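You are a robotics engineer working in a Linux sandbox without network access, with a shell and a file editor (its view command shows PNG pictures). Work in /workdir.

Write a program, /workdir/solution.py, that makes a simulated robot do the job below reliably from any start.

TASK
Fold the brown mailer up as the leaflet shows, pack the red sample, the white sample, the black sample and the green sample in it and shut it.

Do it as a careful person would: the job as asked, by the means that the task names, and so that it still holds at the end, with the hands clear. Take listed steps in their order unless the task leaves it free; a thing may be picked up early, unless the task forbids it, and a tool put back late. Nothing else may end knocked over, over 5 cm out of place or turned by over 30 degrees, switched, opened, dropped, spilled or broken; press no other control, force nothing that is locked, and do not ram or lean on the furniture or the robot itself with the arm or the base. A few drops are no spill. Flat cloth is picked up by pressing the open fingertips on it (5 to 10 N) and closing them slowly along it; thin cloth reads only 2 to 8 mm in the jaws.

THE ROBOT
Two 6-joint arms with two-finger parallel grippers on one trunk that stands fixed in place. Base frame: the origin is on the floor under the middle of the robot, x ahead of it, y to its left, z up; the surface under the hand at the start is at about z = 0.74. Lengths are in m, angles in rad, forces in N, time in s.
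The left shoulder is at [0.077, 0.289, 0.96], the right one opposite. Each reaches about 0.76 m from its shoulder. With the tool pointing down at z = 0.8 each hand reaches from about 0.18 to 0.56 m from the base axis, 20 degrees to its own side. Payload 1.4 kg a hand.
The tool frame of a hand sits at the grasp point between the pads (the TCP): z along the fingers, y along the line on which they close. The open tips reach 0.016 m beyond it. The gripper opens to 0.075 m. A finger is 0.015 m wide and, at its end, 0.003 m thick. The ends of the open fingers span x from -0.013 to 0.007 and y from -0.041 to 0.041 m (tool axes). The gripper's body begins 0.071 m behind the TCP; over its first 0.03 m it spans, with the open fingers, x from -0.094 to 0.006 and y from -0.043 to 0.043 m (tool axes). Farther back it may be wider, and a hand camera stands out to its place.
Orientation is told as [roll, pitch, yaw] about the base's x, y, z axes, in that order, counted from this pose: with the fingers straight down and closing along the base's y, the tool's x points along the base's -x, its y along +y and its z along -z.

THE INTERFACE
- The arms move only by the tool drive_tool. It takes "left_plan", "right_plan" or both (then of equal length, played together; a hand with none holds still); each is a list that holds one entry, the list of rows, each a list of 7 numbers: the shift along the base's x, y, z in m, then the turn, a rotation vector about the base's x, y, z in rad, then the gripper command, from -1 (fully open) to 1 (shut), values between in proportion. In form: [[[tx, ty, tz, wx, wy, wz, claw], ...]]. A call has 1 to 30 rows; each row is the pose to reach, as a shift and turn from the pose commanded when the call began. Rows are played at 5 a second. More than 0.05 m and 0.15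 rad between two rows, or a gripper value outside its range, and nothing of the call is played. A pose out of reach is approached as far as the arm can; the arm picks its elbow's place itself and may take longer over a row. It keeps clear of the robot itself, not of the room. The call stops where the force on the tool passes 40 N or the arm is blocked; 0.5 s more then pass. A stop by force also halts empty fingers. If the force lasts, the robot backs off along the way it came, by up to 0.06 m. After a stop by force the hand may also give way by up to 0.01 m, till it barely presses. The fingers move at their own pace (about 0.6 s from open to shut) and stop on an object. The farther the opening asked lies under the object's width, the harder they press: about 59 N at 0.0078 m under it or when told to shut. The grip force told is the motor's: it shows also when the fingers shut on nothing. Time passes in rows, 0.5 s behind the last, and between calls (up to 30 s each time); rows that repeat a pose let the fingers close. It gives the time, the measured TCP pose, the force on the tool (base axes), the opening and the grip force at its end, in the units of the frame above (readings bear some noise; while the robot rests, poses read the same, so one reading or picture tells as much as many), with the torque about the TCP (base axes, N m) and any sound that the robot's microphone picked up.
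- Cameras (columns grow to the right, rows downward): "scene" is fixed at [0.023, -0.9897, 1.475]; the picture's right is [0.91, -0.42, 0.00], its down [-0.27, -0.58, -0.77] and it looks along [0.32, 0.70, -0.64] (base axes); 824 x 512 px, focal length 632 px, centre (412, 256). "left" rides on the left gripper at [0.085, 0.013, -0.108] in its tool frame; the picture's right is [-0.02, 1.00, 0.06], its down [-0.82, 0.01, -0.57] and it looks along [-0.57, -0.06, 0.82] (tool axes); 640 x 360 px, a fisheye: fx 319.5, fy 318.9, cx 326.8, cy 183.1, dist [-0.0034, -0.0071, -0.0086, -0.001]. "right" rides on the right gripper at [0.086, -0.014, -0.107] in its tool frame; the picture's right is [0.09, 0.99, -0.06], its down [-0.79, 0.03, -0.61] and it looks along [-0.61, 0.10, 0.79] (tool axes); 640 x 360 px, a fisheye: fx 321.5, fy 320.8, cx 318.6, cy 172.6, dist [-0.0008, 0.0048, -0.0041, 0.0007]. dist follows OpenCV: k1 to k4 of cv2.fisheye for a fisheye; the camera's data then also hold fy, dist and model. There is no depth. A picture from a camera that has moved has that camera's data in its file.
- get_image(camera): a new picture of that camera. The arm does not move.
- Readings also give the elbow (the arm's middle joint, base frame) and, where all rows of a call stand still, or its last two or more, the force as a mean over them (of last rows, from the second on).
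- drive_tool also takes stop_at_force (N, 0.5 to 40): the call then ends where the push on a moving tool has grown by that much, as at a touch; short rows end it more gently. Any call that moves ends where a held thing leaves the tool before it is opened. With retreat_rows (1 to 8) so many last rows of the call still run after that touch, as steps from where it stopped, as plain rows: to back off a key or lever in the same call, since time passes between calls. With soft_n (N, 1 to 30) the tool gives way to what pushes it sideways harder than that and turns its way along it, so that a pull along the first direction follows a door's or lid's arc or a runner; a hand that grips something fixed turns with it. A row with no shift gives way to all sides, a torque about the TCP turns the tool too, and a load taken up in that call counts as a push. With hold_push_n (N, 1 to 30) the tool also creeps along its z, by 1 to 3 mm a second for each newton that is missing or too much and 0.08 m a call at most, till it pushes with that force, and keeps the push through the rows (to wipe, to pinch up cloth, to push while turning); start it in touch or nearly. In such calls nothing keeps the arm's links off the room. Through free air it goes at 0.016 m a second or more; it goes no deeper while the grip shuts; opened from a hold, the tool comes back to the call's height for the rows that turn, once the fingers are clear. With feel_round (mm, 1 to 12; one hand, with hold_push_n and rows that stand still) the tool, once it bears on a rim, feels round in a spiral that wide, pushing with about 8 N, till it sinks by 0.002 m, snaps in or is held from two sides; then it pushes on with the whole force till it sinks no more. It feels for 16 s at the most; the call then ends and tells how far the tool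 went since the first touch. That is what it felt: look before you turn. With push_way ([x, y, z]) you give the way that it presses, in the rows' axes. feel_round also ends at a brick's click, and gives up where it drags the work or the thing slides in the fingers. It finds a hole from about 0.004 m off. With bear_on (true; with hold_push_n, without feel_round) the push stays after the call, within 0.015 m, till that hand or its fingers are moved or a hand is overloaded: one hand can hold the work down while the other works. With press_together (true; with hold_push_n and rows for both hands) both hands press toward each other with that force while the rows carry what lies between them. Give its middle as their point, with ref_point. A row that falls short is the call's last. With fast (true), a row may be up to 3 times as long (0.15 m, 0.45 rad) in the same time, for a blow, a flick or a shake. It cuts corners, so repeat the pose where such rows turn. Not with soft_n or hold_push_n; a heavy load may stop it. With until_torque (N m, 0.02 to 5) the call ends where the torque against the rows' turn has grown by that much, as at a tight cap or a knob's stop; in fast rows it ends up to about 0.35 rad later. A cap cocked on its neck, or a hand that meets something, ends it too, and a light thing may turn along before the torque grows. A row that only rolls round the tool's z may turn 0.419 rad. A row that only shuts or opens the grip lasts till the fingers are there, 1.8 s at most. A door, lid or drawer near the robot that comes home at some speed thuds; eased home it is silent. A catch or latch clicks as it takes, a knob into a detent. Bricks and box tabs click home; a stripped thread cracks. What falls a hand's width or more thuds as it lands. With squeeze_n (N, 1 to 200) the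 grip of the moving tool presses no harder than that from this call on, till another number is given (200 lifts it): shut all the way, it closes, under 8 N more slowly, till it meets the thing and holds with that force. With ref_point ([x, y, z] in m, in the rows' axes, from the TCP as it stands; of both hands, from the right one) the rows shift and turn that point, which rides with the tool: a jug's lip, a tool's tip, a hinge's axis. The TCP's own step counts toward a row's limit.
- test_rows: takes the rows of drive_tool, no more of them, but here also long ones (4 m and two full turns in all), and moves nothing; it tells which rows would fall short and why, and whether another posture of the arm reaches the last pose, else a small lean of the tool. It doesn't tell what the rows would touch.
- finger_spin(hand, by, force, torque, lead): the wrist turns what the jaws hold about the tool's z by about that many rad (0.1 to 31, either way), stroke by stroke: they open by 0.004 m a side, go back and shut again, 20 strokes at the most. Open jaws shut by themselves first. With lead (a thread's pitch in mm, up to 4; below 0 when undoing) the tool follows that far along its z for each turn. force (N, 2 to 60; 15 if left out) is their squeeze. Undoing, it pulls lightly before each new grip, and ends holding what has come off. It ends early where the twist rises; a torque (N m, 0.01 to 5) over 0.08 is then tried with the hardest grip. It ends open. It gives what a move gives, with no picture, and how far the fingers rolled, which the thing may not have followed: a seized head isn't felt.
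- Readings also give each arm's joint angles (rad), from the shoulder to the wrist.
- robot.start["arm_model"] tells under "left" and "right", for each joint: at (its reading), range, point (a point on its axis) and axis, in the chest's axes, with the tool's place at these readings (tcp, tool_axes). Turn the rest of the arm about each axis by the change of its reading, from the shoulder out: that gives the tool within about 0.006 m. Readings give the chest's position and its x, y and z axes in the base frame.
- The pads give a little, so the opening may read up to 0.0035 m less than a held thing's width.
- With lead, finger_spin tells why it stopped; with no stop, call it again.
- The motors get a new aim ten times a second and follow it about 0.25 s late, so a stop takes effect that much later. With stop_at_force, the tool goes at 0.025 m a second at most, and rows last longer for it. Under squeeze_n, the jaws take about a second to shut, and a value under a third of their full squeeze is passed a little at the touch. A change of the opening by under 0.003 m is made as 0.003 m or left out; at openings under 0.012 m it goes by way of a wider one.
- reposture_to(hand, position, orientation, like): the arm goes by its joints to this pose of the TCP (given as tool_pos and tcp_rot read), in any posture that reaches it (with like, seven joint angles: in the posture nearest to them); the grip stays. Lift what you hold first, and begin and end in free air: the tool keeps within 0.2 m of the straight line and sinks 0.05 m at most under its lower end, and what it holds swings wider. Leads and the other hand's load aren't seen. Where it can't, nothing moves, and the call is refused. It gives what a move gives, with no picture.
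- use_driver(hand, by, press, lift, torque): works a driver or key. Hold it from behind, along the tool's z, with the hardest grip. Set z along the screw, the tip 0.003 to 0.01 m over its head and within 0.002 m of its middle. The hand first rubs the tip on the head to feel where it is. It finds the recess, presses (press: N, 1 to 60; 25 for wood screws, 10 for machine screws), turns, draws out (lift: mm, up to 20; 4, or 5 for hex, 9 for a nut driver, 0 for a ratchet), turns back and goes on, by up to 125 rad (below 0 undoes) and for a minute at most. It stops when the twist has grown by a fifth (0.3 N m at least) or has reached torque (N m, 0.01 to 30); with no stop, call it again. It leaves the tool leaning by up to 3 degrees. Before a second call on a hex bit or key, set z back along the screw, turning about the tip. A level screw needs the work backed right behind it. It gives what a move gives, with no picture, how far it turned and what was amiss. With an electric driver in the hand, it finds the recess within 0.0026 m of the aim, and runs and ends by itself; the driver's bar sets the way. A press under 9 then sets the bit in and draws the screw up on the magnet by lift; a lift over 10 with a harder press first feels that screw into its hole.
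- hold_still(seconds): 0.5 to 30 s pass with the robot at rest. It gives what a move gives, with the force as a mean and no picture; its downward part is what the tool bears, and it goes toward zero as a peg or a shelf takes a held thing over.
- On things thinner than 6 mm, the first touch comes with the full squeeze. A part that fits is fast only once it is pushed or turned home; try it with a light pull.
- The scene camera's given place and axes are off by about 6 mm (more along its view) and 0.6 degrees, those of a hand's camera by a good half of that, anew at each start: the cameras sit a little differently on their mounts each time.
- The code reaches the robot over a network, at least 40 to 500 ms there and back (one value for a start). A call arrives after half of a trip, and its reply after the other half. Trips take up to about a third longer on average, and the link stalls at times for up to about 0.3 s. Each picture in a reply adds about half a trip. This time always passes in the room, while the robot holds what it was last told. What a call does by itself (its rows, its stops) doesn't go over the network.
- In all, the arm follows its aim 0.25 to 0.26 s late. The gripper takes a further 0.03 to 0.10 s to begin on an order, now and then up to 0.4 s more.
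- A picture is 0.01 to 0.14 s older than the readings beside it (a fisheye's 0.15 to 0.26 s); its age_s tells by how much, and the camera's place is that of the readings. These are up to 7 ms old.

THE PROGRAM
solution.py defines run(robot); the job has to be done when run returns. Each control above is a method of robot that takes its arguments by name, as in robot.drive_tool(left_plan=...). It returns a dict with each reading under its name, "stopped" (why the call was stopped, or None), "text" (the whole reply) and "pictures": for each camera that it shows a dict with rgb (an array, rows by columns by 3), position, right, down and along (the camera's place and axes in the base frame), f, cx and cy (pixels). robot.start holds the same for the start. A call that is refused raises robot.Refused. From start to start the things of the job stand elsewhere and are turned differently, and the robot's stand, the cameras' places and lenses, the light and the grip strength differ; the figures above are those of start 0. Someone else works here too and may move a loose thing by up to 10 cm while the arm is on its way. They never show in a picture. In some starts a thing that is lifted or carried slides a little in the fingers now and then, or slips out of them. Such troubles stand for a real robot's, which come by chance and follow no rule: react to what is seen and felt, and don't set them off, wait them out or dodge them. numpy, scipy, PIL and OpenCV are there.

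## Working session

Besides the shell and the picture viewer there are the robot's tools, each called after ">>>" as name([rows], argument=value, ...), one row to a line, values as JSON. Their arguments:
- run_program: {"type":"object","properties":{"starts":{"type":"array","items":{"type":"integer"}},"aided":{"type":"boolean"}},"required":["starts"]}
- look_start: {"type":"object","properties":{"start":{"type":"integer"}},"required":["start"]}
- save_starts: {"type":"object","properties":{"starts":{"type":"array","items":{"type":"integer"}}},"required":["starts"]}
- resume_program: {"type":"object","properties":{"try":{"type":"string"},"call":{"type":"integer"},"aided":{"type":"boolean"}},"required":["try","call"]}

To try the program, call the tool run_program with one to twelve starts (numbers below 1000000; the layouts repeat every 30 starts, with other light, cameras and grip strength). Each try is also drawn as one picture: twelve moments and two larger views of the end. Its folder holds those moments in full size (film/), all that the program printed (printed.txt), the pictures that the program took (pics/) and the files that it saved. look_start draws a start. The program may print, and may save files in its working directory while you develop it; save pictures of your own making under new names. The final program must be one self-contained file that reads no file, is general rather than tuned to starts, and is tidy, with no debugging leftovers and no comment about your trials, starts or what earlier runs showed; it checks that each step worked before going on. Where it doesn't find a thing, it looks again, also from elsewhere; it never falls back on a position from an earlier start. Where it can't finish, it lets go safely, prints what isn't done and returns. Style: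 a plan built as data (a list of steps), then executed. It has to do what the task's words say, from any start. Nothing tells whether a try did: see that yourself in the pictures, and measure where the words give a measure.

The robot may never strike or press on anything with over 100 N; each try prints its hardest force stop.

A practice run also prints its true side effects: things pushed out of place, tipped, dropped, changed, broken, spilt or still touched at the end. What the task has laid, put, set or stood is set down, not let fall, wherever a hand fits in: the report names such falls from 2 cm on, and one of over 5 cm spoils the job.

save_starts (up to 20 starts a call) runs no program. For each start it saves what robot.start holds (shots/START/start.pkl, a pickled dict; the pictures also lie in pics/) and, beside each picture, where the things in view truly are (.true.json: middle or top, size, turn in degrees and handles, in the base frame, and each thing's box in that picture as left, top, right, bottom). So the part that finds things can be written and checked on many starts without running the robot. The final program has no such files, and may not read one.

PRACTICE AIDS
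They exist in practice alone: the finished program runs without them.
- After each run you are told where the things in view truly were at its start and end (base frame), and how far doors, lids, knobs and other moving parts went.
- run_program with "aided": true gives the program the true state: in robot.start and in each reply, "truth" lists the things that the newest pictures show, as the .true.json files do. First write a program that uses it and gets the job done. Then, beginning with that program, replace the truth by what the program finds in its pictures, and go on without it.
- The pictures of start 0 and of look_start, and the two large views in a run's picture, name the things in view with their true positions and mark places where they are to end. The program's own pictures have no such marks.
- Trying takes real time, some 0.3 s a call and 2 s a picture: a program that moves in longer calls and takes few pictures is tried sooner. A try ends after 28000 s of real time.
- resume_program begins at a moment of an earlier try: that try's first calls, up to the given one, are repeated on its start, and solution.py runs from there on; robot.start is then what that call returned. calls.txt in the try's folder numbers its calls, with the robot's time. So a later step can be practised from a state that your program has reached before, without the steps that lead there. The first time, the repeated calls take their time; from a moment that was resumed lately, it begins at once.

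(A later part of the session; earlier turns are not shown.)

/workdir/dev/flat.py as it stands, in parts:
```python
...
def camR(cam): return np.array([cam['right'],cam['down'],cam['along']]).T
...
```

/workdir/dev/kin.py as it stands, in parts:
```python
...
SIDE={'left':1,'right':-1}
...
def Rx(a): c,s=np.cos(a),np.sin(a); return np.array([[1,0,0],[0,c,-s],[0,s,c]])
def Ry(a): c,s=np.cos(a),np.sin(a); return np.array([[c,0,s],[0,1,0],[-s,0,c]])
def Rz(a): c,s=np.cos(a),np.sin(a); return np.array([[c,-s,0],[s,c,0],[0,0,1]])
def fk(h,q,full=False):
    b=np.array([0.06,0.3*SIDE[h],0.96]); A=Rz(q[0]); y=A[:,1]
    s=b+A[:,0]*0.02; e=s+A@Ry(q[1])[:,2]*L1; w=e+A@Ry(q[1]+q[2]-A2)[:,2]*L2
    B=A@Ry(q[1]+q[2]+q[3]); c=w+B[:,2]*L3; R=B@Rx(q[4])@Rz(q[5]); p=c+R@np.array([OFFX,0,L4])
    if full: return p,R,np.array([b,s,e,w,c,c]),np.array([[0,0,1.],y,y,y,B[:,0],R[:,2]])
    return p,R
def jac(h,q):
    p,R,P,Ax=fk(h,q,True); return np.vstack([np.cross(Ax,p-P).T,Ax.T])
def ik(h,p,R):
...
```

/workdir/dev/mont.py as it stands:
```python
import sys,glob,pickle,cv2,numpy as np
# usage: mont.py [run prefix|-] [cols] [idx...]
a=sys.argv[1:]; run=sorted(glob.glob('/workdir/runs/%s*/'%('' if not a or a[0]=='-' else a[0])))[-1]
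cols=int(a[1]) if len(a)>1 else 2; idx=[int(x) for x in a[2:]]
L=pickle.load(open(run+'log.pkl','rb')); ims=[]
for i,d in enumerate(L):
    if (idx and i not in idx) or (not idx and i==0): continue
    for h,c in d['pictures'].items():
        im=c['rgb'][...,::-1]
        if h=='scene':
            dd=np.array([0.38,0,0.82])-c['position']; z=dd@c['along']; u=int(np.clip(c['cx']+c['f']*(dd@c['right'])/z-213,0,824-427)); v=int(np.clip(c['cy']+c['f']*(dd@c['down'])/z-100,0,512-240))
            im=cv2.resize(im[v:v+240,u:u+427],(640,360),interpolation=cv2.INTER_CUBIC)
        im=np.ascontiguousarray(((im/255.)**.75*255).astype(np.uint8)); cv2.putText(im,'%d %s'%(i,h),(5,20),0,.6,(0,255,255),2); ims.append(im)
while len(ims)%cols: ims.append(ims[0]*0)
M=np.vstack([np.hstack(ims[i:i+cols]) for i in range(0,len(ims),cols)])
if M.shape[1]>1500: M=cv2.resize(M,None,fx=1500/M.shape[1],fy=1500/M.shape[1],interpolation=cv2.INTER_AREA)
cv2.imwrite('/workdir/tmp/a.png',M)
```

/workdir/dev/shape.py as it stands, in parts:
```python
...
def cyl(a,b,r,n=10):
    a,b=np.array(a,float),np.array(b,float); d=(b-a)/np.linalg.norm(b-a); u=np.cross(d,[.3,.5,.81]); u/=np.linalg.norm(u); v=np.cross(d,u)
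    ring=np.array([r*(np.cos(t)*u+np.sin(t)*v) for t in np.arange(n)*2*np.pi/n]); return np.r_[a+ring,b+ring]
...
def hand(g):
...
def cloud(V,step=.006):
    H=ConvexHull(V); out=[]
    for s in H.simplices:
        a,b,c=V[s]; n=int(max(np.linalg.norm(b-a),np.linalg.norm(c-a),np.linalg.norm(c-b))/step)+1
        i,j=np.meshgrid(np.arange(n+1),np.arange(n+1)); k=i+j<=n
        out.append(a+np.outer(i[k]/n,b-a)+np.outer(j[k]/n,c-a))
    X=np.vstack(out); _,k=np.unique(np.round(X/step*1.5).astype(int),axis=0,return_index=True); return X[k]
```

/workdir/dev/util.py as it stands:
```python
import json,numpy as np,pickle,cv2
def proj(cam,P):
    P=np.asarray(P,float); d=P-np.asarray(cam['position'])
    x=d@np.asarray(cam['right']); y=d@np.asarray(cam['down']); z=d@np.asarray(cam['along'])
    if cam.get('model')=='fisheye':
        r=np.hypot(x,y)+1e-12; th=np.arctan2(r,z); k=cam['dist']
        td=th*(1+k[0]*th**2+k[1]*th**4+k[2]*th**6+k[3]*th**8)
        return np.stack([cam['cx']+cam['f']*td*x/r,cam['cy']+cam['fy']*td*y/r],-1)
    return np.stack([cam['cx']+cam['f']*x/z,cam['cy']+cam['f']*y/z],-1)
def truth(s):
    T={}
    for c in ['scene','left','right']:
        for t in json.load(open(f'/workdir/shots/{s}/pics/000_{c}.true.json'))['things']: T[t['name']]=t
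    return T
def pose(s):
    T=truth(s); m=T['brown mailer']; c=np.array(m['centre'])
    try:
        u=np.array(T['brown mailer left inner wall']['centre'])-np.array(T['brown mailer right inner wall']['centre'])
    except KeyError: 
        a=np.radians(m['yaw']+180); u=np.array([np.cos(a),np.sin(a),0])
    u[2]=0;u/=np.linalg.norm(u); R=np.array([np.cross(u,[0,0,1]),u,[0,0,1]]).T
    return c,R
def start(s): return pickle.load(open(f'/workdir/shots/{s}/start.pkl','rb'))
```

```bash
cd /workdir
cat > dev/base2.py <<'E'
import pickle, time, cv2
R0=np.diag([-1.,1.,-1.]); KP=np.array([80,80,80,10,10,10.]); LAG=np.radians([.27,.27,.27,.3,.25,.3])
np.set_printoptions(precision=1,suppress=True,linewidth=200)
def rv(v): return Rot.from_rotvec(np.asarray(v,float)).as_matrix()
def logR(R): return Rot.from_matrix(R).as_rotvec()
rad=np.radians
def cs(a): return np.cos(rad(a))
def sn(a): return np.sin(rad(a))
def claw(w): return float(np.clip(1-2*w/0.075,-1,1))
OUTF=open('out.txt','w')
def say(*a): print(*a,file=OUTF,flush=True)
DQ={'left':np.radians([-0.9,-1.2,2.3,-2.9,0.2,0.5]),'right':np.radians([0.3,0.5,-0.9,0.7,0.4,-3.5])}
SHORT={'front wall':'F','back wall':'B','lid':'LID','tuck flap':'TK','left lid wing':'LW','right lid wing':'RW'}
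for s_ in ('left','right'):
    for a_,b_ in (('front ear','FE'),('back ear','BE'),('outer wall','O'),('wall top','T'),('inner wall','I')): SHORT[s_+' '+a_]=s_[0].upper()+b_
def W(x,y,z,inward=0,fwd=0,spin=0,g=0,pt=(2,0,16),F=(0,0,0),R=None):
    "waypoint in the mailer frame, written for the left hand (mirrored for the right)"
    if R is None: R=Ry(-rad(fwd))@Rx(-rad(inward))@Rz(rad(spin))@R0
    return ((np.array([x,y,z])-R@pt)/1000,R,g/1000,np.array(F,float))
class Bot:
    def __init__(s,robot):
        s.r=robot; s.last=robot.start; s.log=[]; s.cmd={}; s.want={}; s.play={}; s.seen={}
        for h in SIDE: s.sync(h)
        s.rec('start',robot.start); s.c=np.array([.391,-.007,.748]); s.M=Rz(rad(-2)); s.frame()
    def sync(s,h):
        g=s.cmd[h][2] if h in s.cmd else s.last[h+'_opening']*(s.last[h+'_grip_force']<5)
        s.cmd[h]=[*s.read(h),g]; s.want[h]=[*s.true(h),g,np.zeros(3)]; s.play[h]=(ik(h,*s.true(h))[0],np.zeros(6))
    def frame(s):
        T={t['name']:t for t in s.log[-1].get('truth',[])}
        if 'brown mailer' in T and T['brown mailer']['size'][2]<.01:
            m=T['brown mailer']; s.c=np.array([*m['centre'][:2],s.c[2]]); s.M=Rz(np.radians(m['yaw']+90))
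    def world(s,h,w):
        m=np.diag([1,SIDE[h],1.]); return [s.c+s.M@m@w[0],s.M@m@w[1]@m,w[2],s.M@m@w[3]]
    def read(s,h): return np.array(s.last[h+'_tool_pos']),Rot.from_euler('xyz',s.last[h+'_tcp_rot']).as_matrix()@R0
    def true(s,h): return fk(h,ik(h,*s.read(h))[0]+DQ[h])
    def tocmd(s,h,p,R,F):
        q,m=ik(h,p,R); q0,lead=s.play[h]; lead=np.clip(lead+(q-q0)/rad(.5),-1,1); s.play[h]=(q,lead)
        p2,R2=fk(h,q-DQ[h]+lead*LAG+jac(h,q).T@np.r_[F,np.cross(R[:,2]*.016,F)]/KP); m2=ik(h,p2,R2)[1]
        if min(m,m2)<0: say('LIMIT',h,p*1000,np.degrees(q),'%.2f %.2f'%(m,m2))
        return p2,R2
    def rec(s,tag,o):
        d=dict(o); d['tag']=tag; d['cmd']={h:[np.copy(x) for x in v] for h,v in s.cmd.items()}; d['want']=dict(s.want); d['wall']=time.time(); s.log.append(d)
    def save(s): pickle.dump(s.log,open('log.pkl','wb'))
    def pic(s,*cams):
        for cam in cams:
            o=s.r.get_image(camera=cam); d=dict(s.last); d.update(o); s.rec('pic',d)
        say(len(s.log)-1,'pic',cams,s.ang())
    def go(s,left=None,right=None,v=0.15,w=0.65,hold=0,tag='',**kw):
        P={h:[s.world(h,y) for y in (x if isinstance(x,list) else [x])] for h,x in (('left',left),('right',right)) if x is not None}
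        n=max(len(x) for x in P.values()); cur={h:s.want[h] for h in P}; rows={h:[] for h in P}
        for i in range(n):
            nxt={h:P[h][min(i,len(P[h])-1)] for h in P}
            m=max(1,*[int(np.ceil(max(np.linalg.norm(nxt[h][3]-cur[h][3])/6,abs(nxt[h][2]-cur[h][2])/.025,np.linalg.norm(nxt[h][0]-cur[h][0])/(v/5),np.linalg.norm(logR(nxt[h][1]@cur[h][1].T))/(w/5))-1e-6)) for h in P])
            for h in P:
                a,b=cur[h],nxt[h]; d=logR(b[1]@a[1].T)
                rows[h]+=[[a[0]+(b[0]-a[0])*k/m,rv(d*k/m)@a[1],a[2]+(b[2]-a[2])*k/m,a[3]+(b[3]-a[3])*k/m] for k in range(1,m+1)]
            cur=nxt
        for h in P: rows[h]+=[rows[h][-1]]*hold
        C={h:[[*s.tocmd(h,p,R,F),g] for p,R,g,F in rows[h]] for h in P}; D={h:[] for h in P}
        for i in range(len(rows[h])):
            A={h:C[h][i-1] if i else s.cmd[h] for h in P}
            m=max(int(max(np.linalg.norm(C[h][i][0]-A[h][0])/.049,np.linalg.norm(logR(C[h][i][1]@A[h][1].T))/.148))+1 for h in P)
            for h in P: a,b=A[h],C[h][i]; D[h]+=[[a[0]+(b[0]-a[0])*k/m,rv(logR(b[1]@a[1].T)*k/m)@a[1],b[2]] for k in range(1,m+1)]
        for h in P: s.want[h]=rows[h][-1]
        for i in range(0,len(D[h]),30):
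            plans={h+'_plan':[[[*map(float,p-s.cmd[h][0]),*map(float,logR(R@s.cmd[h][1].T)),claw(g)] for p,R,g in D[h][i:i+30]]] for h in P}
            o=s.r.drive_tool(**plans,**kw); s.last=o
            for h in P: s.cmd[h]=D[h][i:i+30][-1]
            s.rec('go '+tag,o)
            notes=[l for l in o['text'].split('\n') if l and not l.startswith(('left_','right_','chest','time')) and 'joints allow' not in l]
            if notes: say('   NOTE',notes)
            if o['stopped'] or 'out of reach' in o['text']:
                say('   STOPPED',tag,o['stopped'])
                for h in P: s.sync(h)
                break
        if tag: say(len(s.log)-1,'t%.0f'%o['time_s'],tag,*[s.show(h) for h in P],s.ang())
        return o
    def ang(s):
        T={t['name']:t for t in s.log[-1].get('truth',[])}; m=T.get('brown mailer',{})
        A={SHORT[k[13:]]:round(t['now']) for k,t in sorted(T.items()) if 'now' in t and k[13:] in SHORT}
        if m: A['@']='%s %s %s'%(m.get('centre'),m.get('yaw'),m.get('tilt'))
        out=' '.join('%s%s'%kv for kv in A.items() if s.seen.get(kv[0],0)!=kv[1]); s.seen.update(A); return out
    def show(s,h):
        pt,Rt=s.true(h); w=s.want[h]; e=s.M.T@(pt+Rt[:,2]*.016-w[0]-w[1][:,2]*.016)*1000*[1,SIDE[h],1]
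        return '%s(%.0f %.0f %.0f|%.0f)'%(h[0],*e,s.last[h+'_opening']*1000)
def run(robot):
    b=Bot(robot)
    try: main(b)
    finally: b.save()
E
cat > dev/dry.py <<'E'
"dry run of solution.py on an ideal robot: reach and clearance"
import sys,os,numpy as np
sys.path.insert(0,'/workdir/dev'); sys.path.insert(0,'/workdir'); os.chdir('/workdir/tmp')
import solution as S, shape
from scipy.spatial import cKDTree
from functools import lru_cache
@lru_cache(None)
def hc(g):
    A=shape.hand(g); X=[shape.cloud(V/1000,.008) for V in A.values()]; return np.vstack(X),sum([[k]*len(x) for k,x in zip(A,X)],[])
def pts(h,p,R,g):
    X,n=hc(round(g*200)*5); X=[p+X@R.T]; n=list(n); q=S.ik(h,p,R)[0]; _,_,P,Ax=shape.fk(h,q,True)
    for k,a,b,r in (('j5',P[4]-Ax[4]*.03,P[4]-Ax[4]*.092,.031),('j4',P[3]-Ax[3]*.035,P[3]+Ax[3]*.035,.031),('fore',P[2],P[3],.035)):
        Y=np.vstack([shape.cyl(a,a+(b-a)*t,r,14) for t in np.linspace(.1,1,8)]); X.append(Y); n+=[k]*len(Y)
    return np.vstack(X),n
class Fake:
    def __init__(s):
        s.s={'left':[np.array([.32,.2,.95]),S.R0,.075],'right':[np.array([.32,-.2,.95]),S.R0,.075]}; s.t=0; s.start=s.out()
    def out(s):
        o=dict(text='',stopped=None,time_s=s.t,pictures={})
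        for h,(p,R,g) in s.s.items(): o.update({h+'_tool_pos':p,h+'_tcp_rot':S.Rot.from_matrix(R@S.R0).as_euler('xyz'),h+'_opening':g,h+'_grip_force':0})
        return o
    def get_image(s,**k): return {}
    def drive_tool(s,**k):
        s0=dict(s.s); P={h:k[h+'_plan'][0] for h in s.s if h+'_plan' in k}; worst=(9,); low=(9,); near=(9,)
        for i in range(len(list(P.values())[0])):
            for h in P: r=P[h][i]; s.s[h]=[s0[h][0]+r[:3],S.rv(r[3:6])@s0[h][1],(1-r[6])*.0375]
            s.t+=.2; C={h:pts(h,*shape.fk(h,S.ik(h,p,R)[0]+S.DQ[h]),g) for h,(p,R,g) in s.s.items()}
            (A,na),(B,nb)=C.values(); d,j=cKDTree(B).query(A,distance_upper_bound=.03); a=d.argmin()
            if d[a]<worst[0]: worst=(round(d[a],3),i,na[a],nb[j[a]])
            for h,(X,n) in C.items():
                z=np.where([x[:2] in('f0','f1','f2') for x in n],9,X[:,2]); a=z.argmin(); low=min(low,(round(z[a]-min(.7465,X[:,2].min()),3),i,h,n[a]))
                x=np.where(X[:,2]<.93,X[:,0],9); a=x.argmin(); near=min(near,(round(x[a],3),i,h,n[a]))
        s.t+=.7
        if worst[0]<.02: S.say('   ARMS',*worst)
        if low[0]<.012: S.say('   TABLE',*low)
        if near[0]<.17: S.say('   BODY',*near)
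        return s.out()
S.run(Fake()); L=open('out.txt').read().split('\n'); last=''
for i,l in enumerate(L):
    bad=lambda l:l.startswith(('   ','LIMIT'))
    if (bad(l) and not (l[:7]==last[:7]==L[i+1][:7]=='LIMIT '+l[6:7])) or (bad(last) and not bad(l)) or i==len(L)-2: print(l)
    last=l
E
cat > dev/e3.py <<'E'
OTHER={'left':'right','right':'left'}
def arc(x,y0,z0,a,r,t,F=0,Fz=0,dz=0,**k):
    return W(x,y0+r*cs(a),z0+r*sn(a)+dz,t,pt=(2,-3,16),F=(0,-F*cs(a),Fz-F*sn(a)),**k)
def pry(b,h,x,y0,r,top=60,F=4,**k):
    A=lambda *a,**kk: arc(x,y0,-1.5,*a,**kk,**k)
    b.go(**{h:[A(0,r+12,0,dz=30),A(0,r+12,0,dz=5),A(0,r+12,0,Fz=-2),A(0,r,0,Fz=-2),A(0,r,0,F=F,Fz=-2)]+[A(a,r,-.3*a,F=F) for a in np.arange(10,top+1,10)]},tag='pry')
    b.go(**{h:[A(top,r+20,0),A(8,r+20,45)]},tag='release')
def pin(b,h,x=0,y=20):
    b.go(**{h:[W(x,y,80,25),W(x,y,8,25),W(x,y,2,25),W(x,y,2,25,F=(0,0,-22))]},tag='pin')
def ear(b,h,x,test=0):
    pry(b,h,x,100,60)
    A=lambda a,**k: arc(x,100,0,a,45,np.interp(a,[30,100],[45,0]),**k)
    if test:
        b.go(**{h:[A(a) for a in (10,30,50,70,90)]},tag='90'); b.go(**{h:[A(a) for a in (80,70,60,50,40,30,20)]},tag='back')
        b.go(**{h:[A(a) for a in (50,70,90)]},hold=50,tag='90 long'); b.go(**{h:[A(a) for a in (80,70,60,50,40,30,20)]},tag='back')
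    b.go(**{h:[A(a) for a in (10,30,50,70,90,110,130,150,165,174)]+[A(174,Fz=-8)]},tag='over')
    b.go(**{h:[A(a) for a in (160,140,120,105,90,75,60)]+[W(x,172,80)]},tag='back')
def chain(a,bb,r,t,x=0,**k):
    y=103.2+63*cs(a)+6.9*cs(a+bb/2)+r*cs(a+bb)+1.5*sn(a+bb); z=63*sn(a)+6.9*sn(a+bb/2)+r*sn(a+bb)-1.5*cs(a+bb)
    return W(x,y,z,t,**k)
def main(b):
    for h in ('left','right'):
        b.go(**{h:W(-90,172,90),OTHER[h]:W(0,90,110,10)})
        pin(b,OTHER[h]); b.pic('scene',h)
        ear(b,h,-90,h=='left'); b.go(**{h:W(90,172,80)}); b.pic(h); ear(b,h,90)
        b.go(**{h:W(0,245,60)}); b.pic(h)
        pry(b,h,0,169,64,70)
        if h=='right':
            C=lambda a,bb: chain(a,bb,42,np.interp(a+bb,[30,120],[45,0]))
            b.go(right=[C(*x) for x in ((0,10),(15,25),(30,35),(45,45),(60,55))],tag='60 55')
            b.go(right=[C(*x) for x in ((75,67),(90,80))],tag='90 80')
            b.go(right=[C(*x) for x in ((100,92),(110,105),(113,115))],tag='113 115'); b.pic('scene')
            b.go(right=[C(*x) for x in ((100,92),(90,80),(75,67),(60,55),(45,45))],tag='back')
        b.go(**{h:W(0,240,150)}); b.pic(h)
        b.go(**{OTHER[h]:[W(0,20,2,25),W(0,20,110,25)]})
    b.pic('scene')
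E
cat > dev/mk <<'E'
#!/bin/bash
cd /workdir; cat dev/kin.py dev/base2.py "$@" > solution.py && python dev/dry.py
E
chmod +x dev/mk; dev/mk dev/e3.py
```

```text
LIMIT left [487.4 117.6 814.6] [-26.6  80.5  13.8  93.5 -16.3 -25.7] -0.10 -0.06
16 t42 pry l(-6 -14 -15|0) 
53 pic ('scene',) 
```

```bash
cd /workdir && python - <<'E'
s=open('dev/e3.py').read()
s=s.replace("    return W(x,y0+r*cs(a),z0+r*sn(a)+dz,t,pt","    return W(x,y0+r*cs(a),z0+r*sn(a)+dz,t,fwd=12*(x>50),pt")
open('dev/e3.py','w').write(s)
E
dev/mk dev/e3.py
```

```text
53 pic ('scene',) 
```

>>> run_program(starts=[8], aided=true)

```text
start 8: the program ran to its end; ended at 115 s after 53 calls; force stops 0; side effects: none; picture: runs/012_start8/film.png
truly, at the start (base frame, m): brown mailer middle [0.391, -0.007, 0.748], turned -92.0 degrees; red sample middle [0.28, 0.346, 0.756], turned 0.0 degrees; brown mailer inside top [0.395, -0.007, 0.75], turned -92.0 degrees; white sample middle [0.41, -0.377, 0.756], turned -148.0 degrees; black sample middle [0.283, -0.264, 0.756], turned 177.0 degrees; green sample middle [0.507, 0.285, 0.756], turned -67.0 degrees; brown mailer left front ear middle [0.302, 0.125, 0.748], turned to -0.0 degrees (shut 90.0, open 0.0); brown mailer right front ear middle [0.293, -0.132, 0.748], turned to -0.0 degrees (shut 90.0, open 0.0); brown mailer right outer wall middle [0.387, -0.142, 0.748], turned to 0.0 degrees (shut 90.0, open 0.0); brown mailer right wall top middle [0.386, -0.176, 0.748], turned to 0.0 degrees (shut 90.0, open 0.0); brown mailer left outer wall middle [0.396, 0.128, 0.748], turned to 0.0 degrees (shut 90.0, open 0.0); brown mailer left wall top middle [0.397, 0.163, 0.748], turned to 0.0 degrees (shut 90.0, open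 0.0); brown mailer right inner wall middle [0.385, -0.211, 0.748], turned to 0.0 degrees (shut 90.0, open 0.0); brown mailer left inner wall middle [0.398, 0.197, 0.748], turned to 0.0 degrees (shut 90.0, open 0.0); brown mailer front wall middle [0.296, -0.003, 0.748], turned to 0.0 degrees (shut 90.0, open 0.0); brown mailer right back ear middle [0.481, -0.138, 0.748], turned to 0.0 degrees (shut 90.0, open 0.0)
truly, at the end (base frame, m): brown mailer middle [0.392, -0.007, 0.748], turned -92.0 degrees; red sample middle [0.28, 0.346, 0.756], turned 0.0 degrees; brown mailer inside top [0.396, -0.007, 0.75], turned -92.0 degrees; white sample middle [0.41, -0.377, 0.756], turned -148.0 degrees; black sample middle [0.283, -0.264, 0.756], turned 177.0 degrees; green sample middle [0.507, 0.285, 0.756], turned -67.0 degrees; brown mailer right inner wall middle [0.388, -0.131, 0.846], turned to 3.4 degrees (shut 90.0, open 0.0); brown mailer left front ear middle [0.301, 0.095, 0.777], turned to 91.2 degrees (shut 90.0, open 0.0); brown mailer right wall top middle [0.388, -0.13, 0.812], turned to 15.1 degrees (shut 90.0, open 0.0); brown mailer back wall middle [0.488, -0.01, 0.748], turned to -0.0 degrees (shut 90.0, open 0.0); brown mailer front wall middle [0.297, -0.004, 0.748], turned to 0.0 degrees (shut 90.0, open 0.0); brown mailer left outer wall middle [0.396, 0.128, 0.749], turned to 0.7 degrees (shut 90.0, open 0.0); brown mailer right outer wall middle [0.388, -0.12, 0.778], turned to 71.4 degrees (shut 90.0, open 0.0); brown mailer left back ear middle [0.49, 0.119, 0.748], turned to 0.1 degrees (shut 90.0, open 0.0); brown mailer right back ear middle [0.483, -0.109, 0.777], turned to 91.5 degrees (shut 90.0, open 0.0); brown mailer right front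 ear middle [0.295, -0.103, 0.777], turned to 91.4 degrees (shut 90.0, open 0.0)
truly, parts that move: brown mailer left front ear turns from 90 (shut) to 0 (open) degrees: -0 at the start, -0 to 172 on the way, 91.2 at the end; brown mailer right front ear turns from 90 (shut) to 0 (open) degrees: -0 at the start, -0 to 172 on the way, 91.4 at the end; brown mailer right outer wall turns from 90 (shut) to 0 (open) degrees: 0 at the start, 0 to 141.6 on the way, 71.4 at the end; brown mailer right wall top turns from 90 (shut) to 0 (open) degrees: 0 at the start, 0 to 32.7 on the way, 15.1 at the end; brown mailer left outer wall turns from 90 (shut) to 0 (open) degrees: 0 at the start, 0 to 0.9 on the way, 0.7 at the end; brown mailer left wall top turns from 90 (shut) to 0 (open) degrees: 0 at the start, -0.5 to 0 on the way, -0.4 at the end; brown mailer right inner wall turns from 90 (shut) to 0 (open) degrees: 0 at the start, 0 to 16.3 on the way, 3.4 at the end; brown mailer left inner wall turns from 90 (shut) to 0 (open) degrees: 0 at the start, -1.3 to 0 on the way, -1.2 at the end
```

```bash
cd /workdir; cat $(ls -d runs/*/ | tail -1)out.txt; python dev/mont.py - 3
```

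```text
2 t5 pin r(-3 1 -3|0) @[0.391, -0.007, 0.748] -92.0 0
4 pic ('scene', 'left') 
5 t8 pry l(4 -16 -8|0) LFE9 @[0.392, -0.007, 0.748] -92.0 0
6 t11 release l(1 1 0|0) 
7 t13 90 l(-1 4 -0|0) LFE85
8 t15 back l(-3 1 -1|0) LFE41
10 t28 90 long l(1 2 1|0) LFE87
11 t30 back l(-2 -0 -0|0) LFE50
12 t33 over l(0 2 2|0) LFE172
13 t37 back l(-1 -0 -0|0) LFE91
15 pic ('left',) 
16 t42 pry l(-3 -15 -11|0) @[0.392, -0.008, 0.748] -92.0 0
17 t44 release l(-0 1 0|0) 
18 t48 over l(-1 3 -3|0) 
19 t52 back l(-1 -1 1|0) 
21 pic ('left',) 
22 t56 pry l(1 -7 -7|0) LI-1 LO1
23 t59 release l(0 2 -0|0) 
25 pic ('left',) 
28 t68 pin l(-2 3 -3|0) 
30 pic ('scene', 'right') 
31 t72 pry r(0 0 -2|0) RFE56
32 t74 release r(-0 1 1|0) RFE24
33 t78 over r(-1 3 2|0) RFE172
34 t82 back r(-1 -0 0|0) RFE91
36 pic ('right',) 
37 t86 pry r(-1 2 -5|0) RBE50 @[0.392, -0.007, 0.748] -92.0 0
38 t89 release r(2 2 0|0) RBE21
39 t93 over r(-1 2 2|0) RBE172
40 t96 back r(-0 -0 1|0) RBE92
42 pic ('right',) 
43 t101 pry r(-2 12 -1|0) RI16 RO5 RT33
44 t104 release r(-0 1 1|0) RI1 RO0 RT12
45 t106 60 55 r(-3 6 1|0) RI11 RO61 RT31
46 t108 90 80 r(0 2 3|0) RI6 RO111 RT22
47 t109 113 115 r(3 -6 13|0) RI7 RO142 RT32
48 pic ('scene',) 
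49 t111 back r(0 -0 -2|0) RI3 RO72 RT15
51 pic ('right',) 
53 pic ('scene',) RO71
```

View /workdir/tmp/a.png

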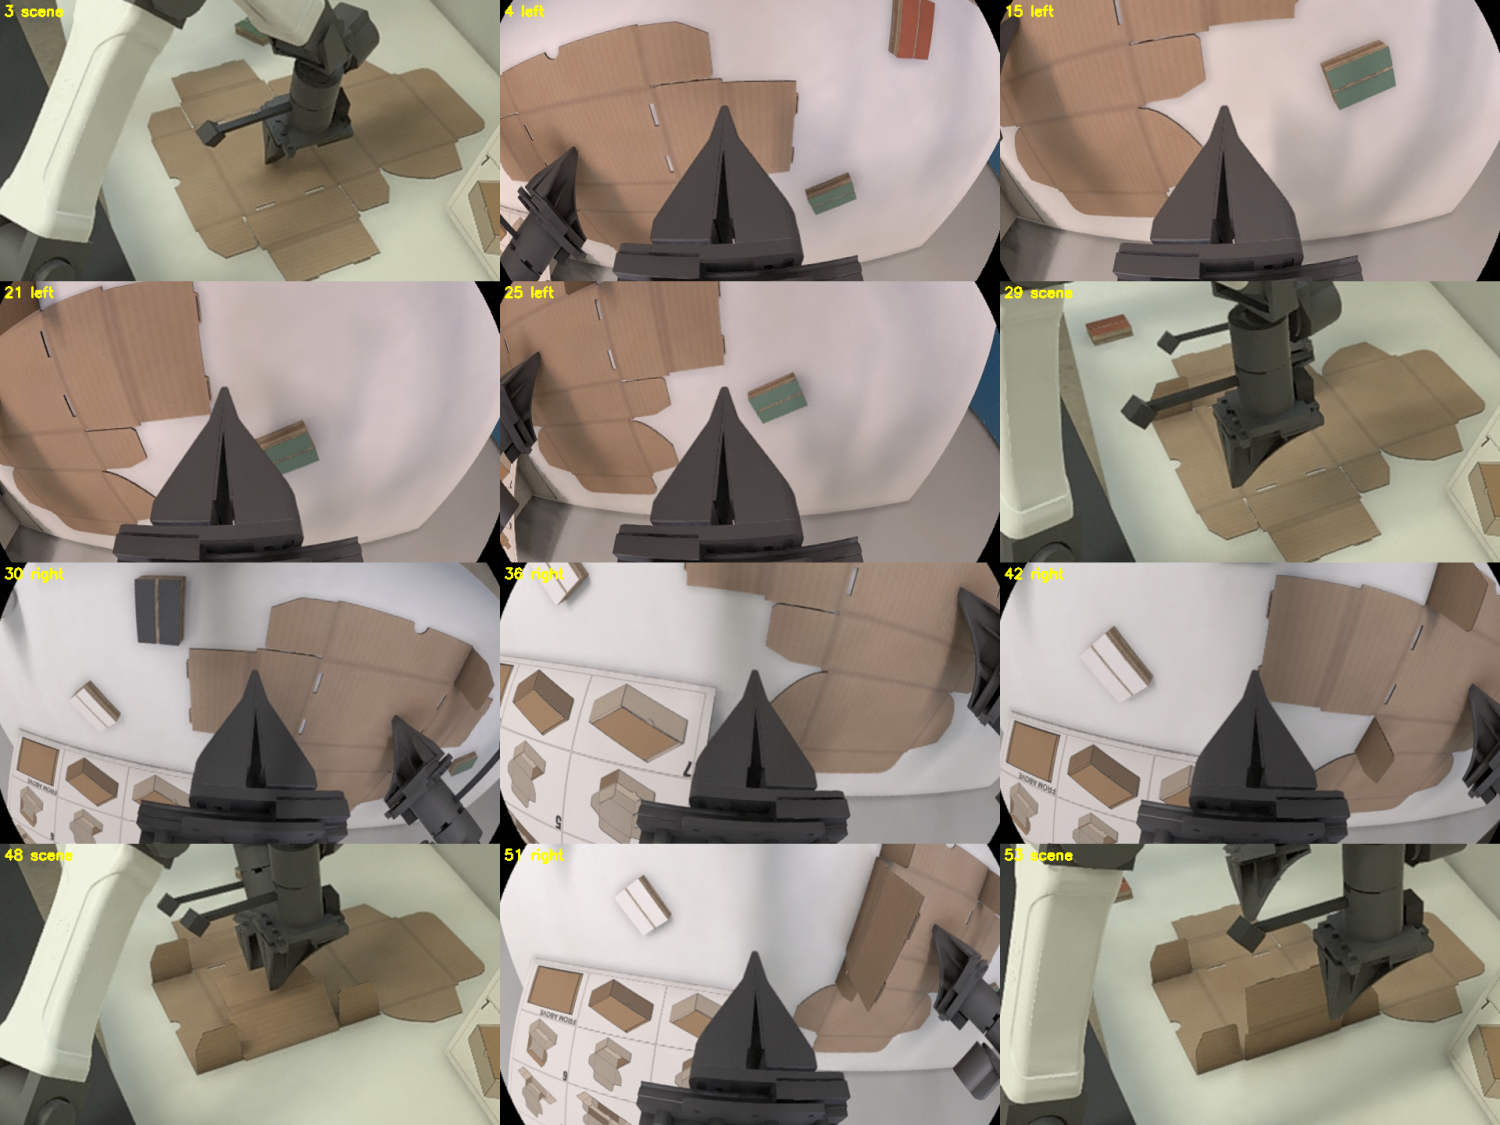

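```bash
cd /workdir && cat tmp/cal.py tmp/cal2.py tmp/tips.py | cut -c1-220
```

```text
import sys; sys.path.insert(0,'dev')
from util import *; from flat import *; from kin import *
np.set_printoptions(precision=1,suppress=True,linewidth=200)
L=pickle.load(open('runs/003_start8/log.pkl','rb')); c,R=pose(8); R0=np.diag([-1.,1,-1])
X,Y=np.meshgrid(np.arange(320,-140,-0.3333),np.arange(250,-20,-0.3333),indexing='ij')
acc=np.zeros(X.shape+(3,)); W=np.zeros(X.shape)+1e-9; out=[]
for d in L:
    for h,cam in d['pictures'].items():
        if h=='scene': continue
        F=fit(cam,c,R)
        if F is None: continue
        p=np.array(d[h+'_tool_pos']); Rt=Rot.from_euler('xyz',d[h+'_tcp_rot']).as_matrix()@R0
        dR=Rot.from_rotvec(F['x'][3:]).as_matrix(); pt=F['cam']['position']+dR@(p-cam['position'])
        q,_=ik(h,p,Rt); qt,_=ik(h,pt,dR@Rt)
        print(h,F['ok'].sum(),'%.2f'%np.median(abs(F['r'][F['ok']])),'dp',(pt-p)*1000,'dr',np.degrees(F['x'][3:]),'tool',Rt.T@np.degrees(F['x'][3:]),'dq',np.degrees(qt-q),'q',np.degrees(q).round())
        out.append((h,p,Rt,pt,dR@Rt,F))
        if F['ok'].sum()>70:
          for sg in (1,-1):
            P=c+(np.stack([X,Y*sg,0*X+1.5],-1)/1000)@R.T; uv=proj(F['cam'],P).astype(np.float32)
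            im=cv2.remap(cam['rgb'],uv[...,0],uv[...,1],cv2.INTER_CUBIC); dist=np.linalg.norm(P-cam['position'],axis=-1)
            dark=cv2.dilate(cv2.erode((im.max(2)<85).astype(np.uint8),np.ones((15,15))),np.ones((41,41)))
            w=(1-dark)*(0.25/dist)**12; acc+=im*w[...,None]; W+=w
print(np.array(d['left_joint angles'])*100,ik('left',np.array(d['left_tool_pos']),Rot.from_euler('xyz',d['left_tcp_rot']).as_matrix()@R0)[0]*100)
print(np.array(d['right_joint angles'])*100,ik('right',np.array(d['right_tool_pos']),Rot.from_euler('xyz',d['right_tcp_rot']).as_matrix()@R0)[0]*100)
pickle.dump(out,open('tmp/cal.pkl','wb'))
im=np.ascontiguousarray((acc/W[...,None]).astype(np.uint8)[...,::-1]); cv2.imwrite('tmp/mean.png',im)
for x,y in HALF: cv2.circle(im,(int((250-y)*3),int((320-x)*3)),2,(0,0,255),-1)
cv2.imwrite('tmp/a.png',im)
import sys; sys.path.insert(0,'dev')
from util import *; from flat import *; from kin import *
np.set_printoptions(precision=1,suppress=True,linewidth=200)
O=pickle.load(open('tmp/cal.pkl','rb'))
n=len(OUT)
for i in sorted(set(I0)):
    if i>=n//2: break
    r=[]
    for j in (i,n-2-i):
        m=I0==j; A=np.array([np.where(o[5]['ok'][m]&(o[5]['scale'][m]>0.7),o[5]['mm'][m],np.nan) for o in O]); A=np.nanmedian(A,0); r.append(A if j==i else A[::-1])
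    r=np.nanmean(r,0); print(OUT[i]*1000,OUT[i+1]*1000,r[[0,len(r)//2,-1]])
L=pickle.load(open('runs/003_start8/log.pkl','rb'))
def grav(h,q):
    p,R,P,Ax=fk(h,q,True); ms=[(1.2,(P[1]+P[2])/2,1),(0.9,(P[2]+P[3])/2,2),(0.45,(P[3]+P[4])/2,3),(0.4,P[4],4),(0.6,P[4]+R@[0.005,0,.08],5)]
    return np.array([sum(np.cross(c-P[j],[0,0,-9.81*m])@Ax[j] for m,c,k in ms if k>=j) for j in range(6)])
for h in ('left','right'):
    D=[o for o in O if o[0]==h]
    def res(x,show=False):
        out=[]
        for _,p,Rt,pt,Rtt,F in D:
            q,_=ik(h,p,Rt); g=grav(h,q); p2,R2=fk(h,q+x[:6]+x[12:18]*g+x[18:24]*np.tanh(g/0.03))
            cp=np.array([.085,0,-.108]); R3=R2@Rot.from_rotvec(x[9:12]).as_matrix(); p3=p2+R2@(cp+x[6:9])-R3@cp
            out.append(np.r_[(p3-pt)*1000,np.degrees(Rot.from_matrix(R3@Rtt.T).as_rotvec())*4])
        if show: print(np.sqrt(np.mean(np.array(out)**2,0)),np.abs(out).max(0))
        return np.r_[np.ravel(out),x[:6]/.04,x[6:9]/.003,x[9:12]/.006,x[12:18]/S1,x[18:24]/S2]
    for S1,S2 in ((1e-6,1e-6),(.01,1e-6),(1e-6,.01),(.01,.01)):
        x=least_squares(res,np.zeros(24)).x; print(h,np.degrees(x[:6]),x[6:9]*1000,np.degrees(x[9:12]),np.degrees(x[12:18]),np.degrees(x[18:])); res(x,True)
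import sys; sys.path.insert(0,'dev')
from util import *; from flat import *; from kin import *
L=pickle.load(open('runs/003_start8/log.pkl','rb')); R0=np.diag([-1.,1,-1])
ims=[]
for h in ('left','right'):
    D=[d for d in L[1:] if h in d['pictures']]
    for d in (D[4],D[5]):
        cam=d['pictures'][h]; p=np.array(d[h+'_tool_pos']); Rt=Rot.from_euler('xyz',d[h+'_tcp_rot']).as_matrix()@R0
        print(Rt.T@(cam['position']-p))
        im=cv2.resize(np.clip((cam['rgb']/255.)**.6*255,0,255).astype(np.uint8)[...,::-1],None,fx=1.5,fy=1.5,interpolation=cv2.INTER_CUBIC); o=d[h+'_opening']/2
        for sg in (1,-1):
            for x in (.006,-.003):
                u=(proj(cam,p+Rt@[x,sg*o,.016])+.5)*1.5-.5; cv2.circle(im,tuple(u.round().astype(int)),2,(0,0,255),-1)
        ims.append(im[:,80:-80])
cv2.imwrite('tmp/a.png',np.vstack([np.hstack(ims[:2]),np.hstack(ims[2:])]))
```

```bash
cd /workdir && cat > tmp/tips2.py <<'E'
import sys; sys.path.insert(0,'dev')
from util import *; from flat import *; from kin import *
R0=np.diag([-1.,1,-1]); rows=[]
for s in (8,3,14):
    d=start(s); row=[]
    for h in ('left','right'):
        cam=d['pictures'][h]; p=np.array(d[h+'_tool_pos']); Rt=Rot.from_euler('xyz',d[h+'_tcp_rot']).as_matrix()@R0; o=d[h+'_opening']/2
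        print(s,h,o,(Rt.T@(cam['position']-p)).round(4))
        for sg in (-1,1):
            u=proj(cam,p+Rt@[.007,sg*o,.016]).round().astype(int)-[30,22]
            im=cv2.resize(((cam['rgb'][u[1]:u[1]+60,u[0]:u[0]+60]/255.)**.6*255).astype(np.uint8)[...,::-1],None,fx=5,fy=5,interpolation=cv2.INTER_CUBIC)
            for x,y,z in ((7,0,16),(7,3,16),(-2,0,16),(7,0,6),(-13,0,0)):
                v=(proj(cam,p+Rt@[x/1000,sg*(o+y/1000),z/1000])-u+.5)*5-.5; cv2.circle(im,tuple(v.round().astype(int)),2,(0,0,255),-1)
            row.append(im)
    rows.append(np.hstack(row))
cv2.imwrite('tmp/a.png',np.vstack(rows))
E
python tmp/tips2.py
```

```text
8 left 0.0375 [ 0.0841  0.0107 -0.1078]
8 right 0.0375 [ 0.0854 -0.0106 -0.1059]
3 left 0.0375 [ 0.0802  0.0125 -0.1058]
3 right 0.0375 [ 0.0789 -0.0097 -0.1082]
14 left 0.03745 [ 0.0849  0.0059 -0.1056]
14 right 0.03745 [ 0.0787 -0.0102 -0.1075]
```

View /workdir/tmp/a.png

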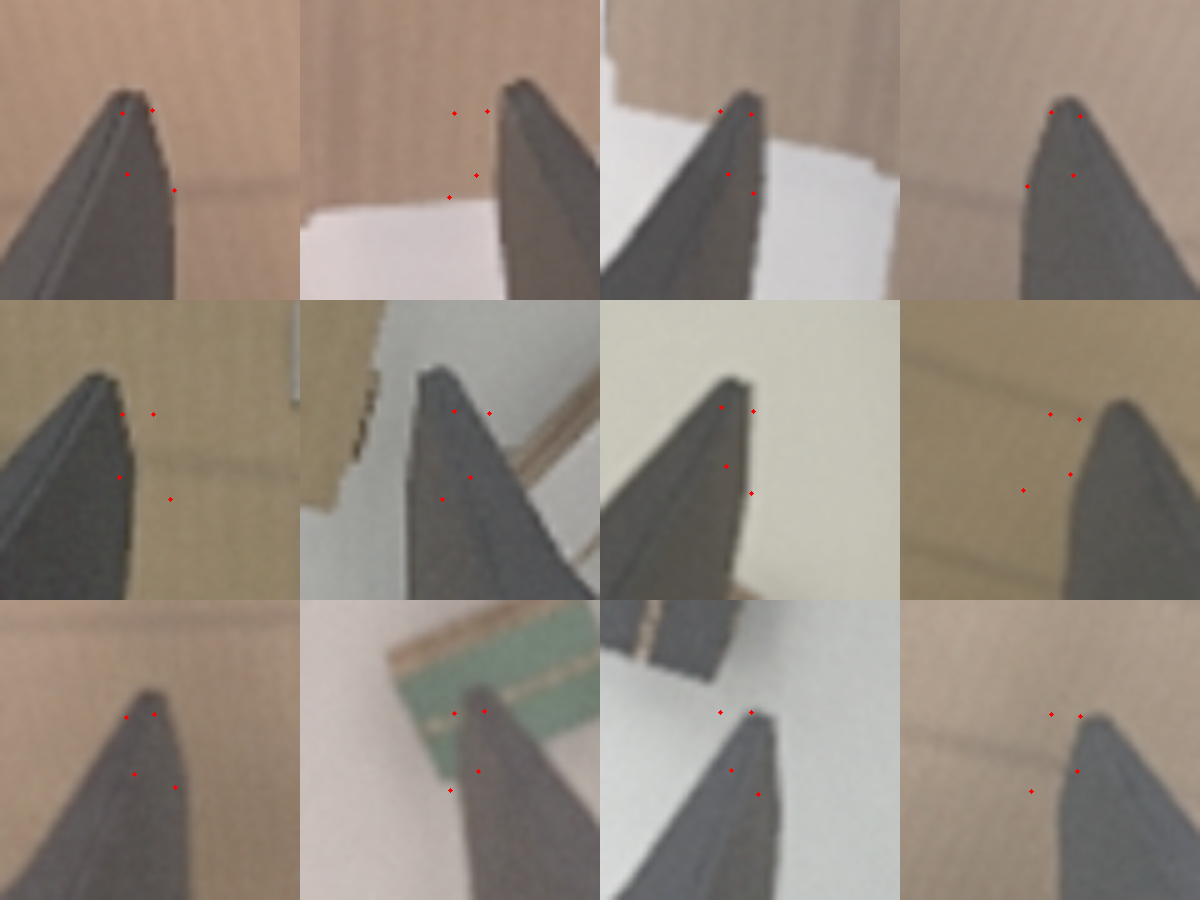

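```bash
cd /workdir && cat > tmp/tips3.py <<'E'
import sys; sys.path.insert(0,'dev')
from util import *; from flat import *; from kin import *
from scipy import ndimage as ndi
np.set_printoptions(precision=2,suppress=True,linewidth=200)
R0=np.diag([-1.,1,-1])
def apex(rgb,u):
    u=np.round(u).astype(int)-[25,22]; w=cv2.resize(rgb[u[1]:u[1]+50,u[0]:u[0]+50].max(2).astype(np.float32),None,fx=4,fy=4,interpolation=cv2.INTER_CUBIC)
    lo=np.percentile(w[-30:],15); thr=(lo+np.percentile(w[:40],30))/2
    for it in range(2):
        lab,n=ndi.label(w<thr); k=np.bincount(lab[-1][lab[-1]>0]).argmax(); r,c=np.nonzero(lab==k); top=r<r.min()+12
        a=np.array([c[top].mean(),r[top].mean()-6.5]); i,j=int(a[1]),int(a[0]); thr=(np.median(w[max(0,i-20):max(1,i-10),j-8:j+8])+np.median(w[i+16:i+30,j-4:j+4]))/2
    return u+(a+.5)/4-.5
if __name__=='__main__':
  D=[]
  for s in range(30):
    d=start(s)
    for h in ('left','right'):
        cam=d['pictures'][h]; p=np.array(d[h+'_tool_pos']); Rt=Rot.from_euler('xyz',d[h+'_tcp_rot']).as_matrix()@R0; o=d[h+'_opening']/2+.0015
        P=lambda x: np.array([p+Rt@[x[0]+sg*x[3],x[1]+sg*o,x[2]] for sg in (-1,1)])
        try:
            U=np.array([apex(cam['rgb'],u) for u in proj(cam,P([.008,0,.017,0]))])
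            x=least_squares(lambda x:(proj(cam,P(x))-U).ravel(),[.008,0,.017,0]).x; D.append(np.r_[x,camR(cam).T@Rt@(x[:3]-[.008,0,.017])]*1000)
        except Exception as e: print(s,h,e)
  D=np.array(D); print(np.percentile(D,[2,16,50,84,98],axis=0)); ok=abs(D[:,3])<1; print(ok.sum(),D[ok].mean(0),D[ok].std(0))
E
python tmp/tips3.py 2>&1 | tail -12
```

```text
[[  2.35  -5.2    3.85  -0.32  -5.29  -1.42 -15.22]
 [  4.94  -2.51  10.3   -0.2   -2.68  -0.31  -6.74]
 [  7.4   -0.31  14.08   0.03  -0.22   2.06  -1.24]
 [ 10.83   2.06  18.14   0.35   2.12   4.29   1.88]
 [ 16.28   5.03  20.27   2.13   4.78   5.46   5.25]]
56 [ 7.36 -0.64 14.57  0.03 -0.68  1.98 -1.53] [3.01 2.14 3.36 0.21 2.19 2.18 3.92]
```

```bash
cd /workdir && cat > dev/e4.py <<'E'
def main(b):
    rng=np.random.default_rng(2); T={t['name']:t for t in b.log[0]['truth']}; c=np.array(T['brown mailer']['centre']); b.c=np.array([.37,0,c[2]]); b.M=np.eye(3)
    for h in DQ: DQ[h]=DQ[h]*0; b.sync(h)
    for h,o in (('left','right'),('right','left')):
        b.go(**{o:W(-40,300,200,g=75),h:W(-40,200,200,g=75)},v=.24,w=.7)
        for i in range(18):
            while 1:
                sp=rng.choice([0,0,90,-60]); w=W(rng.uniform(-100,110),rng.uniform(-30,200),rng.uniform(70,150),rng.uniform(-10,45),rng.uniform(-5,35),sp,g=75)
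                p,R=b.world(h,w)[:2]
                if all(ik(h,b.want[h][0]*(1-t)+p*t,rv(logR(R@b.want[h][1].T)*t)@b.want[h][1])[1]>.04 for t in np.linspace(.1,1,10)): break
            b.go(**{h:w},v=.24,w=.72,hold=1); b.pic(h)
E
dev/mk dev/e4.py 2>&1 | tail -1
```

```text
KeyError: 'truth'
```

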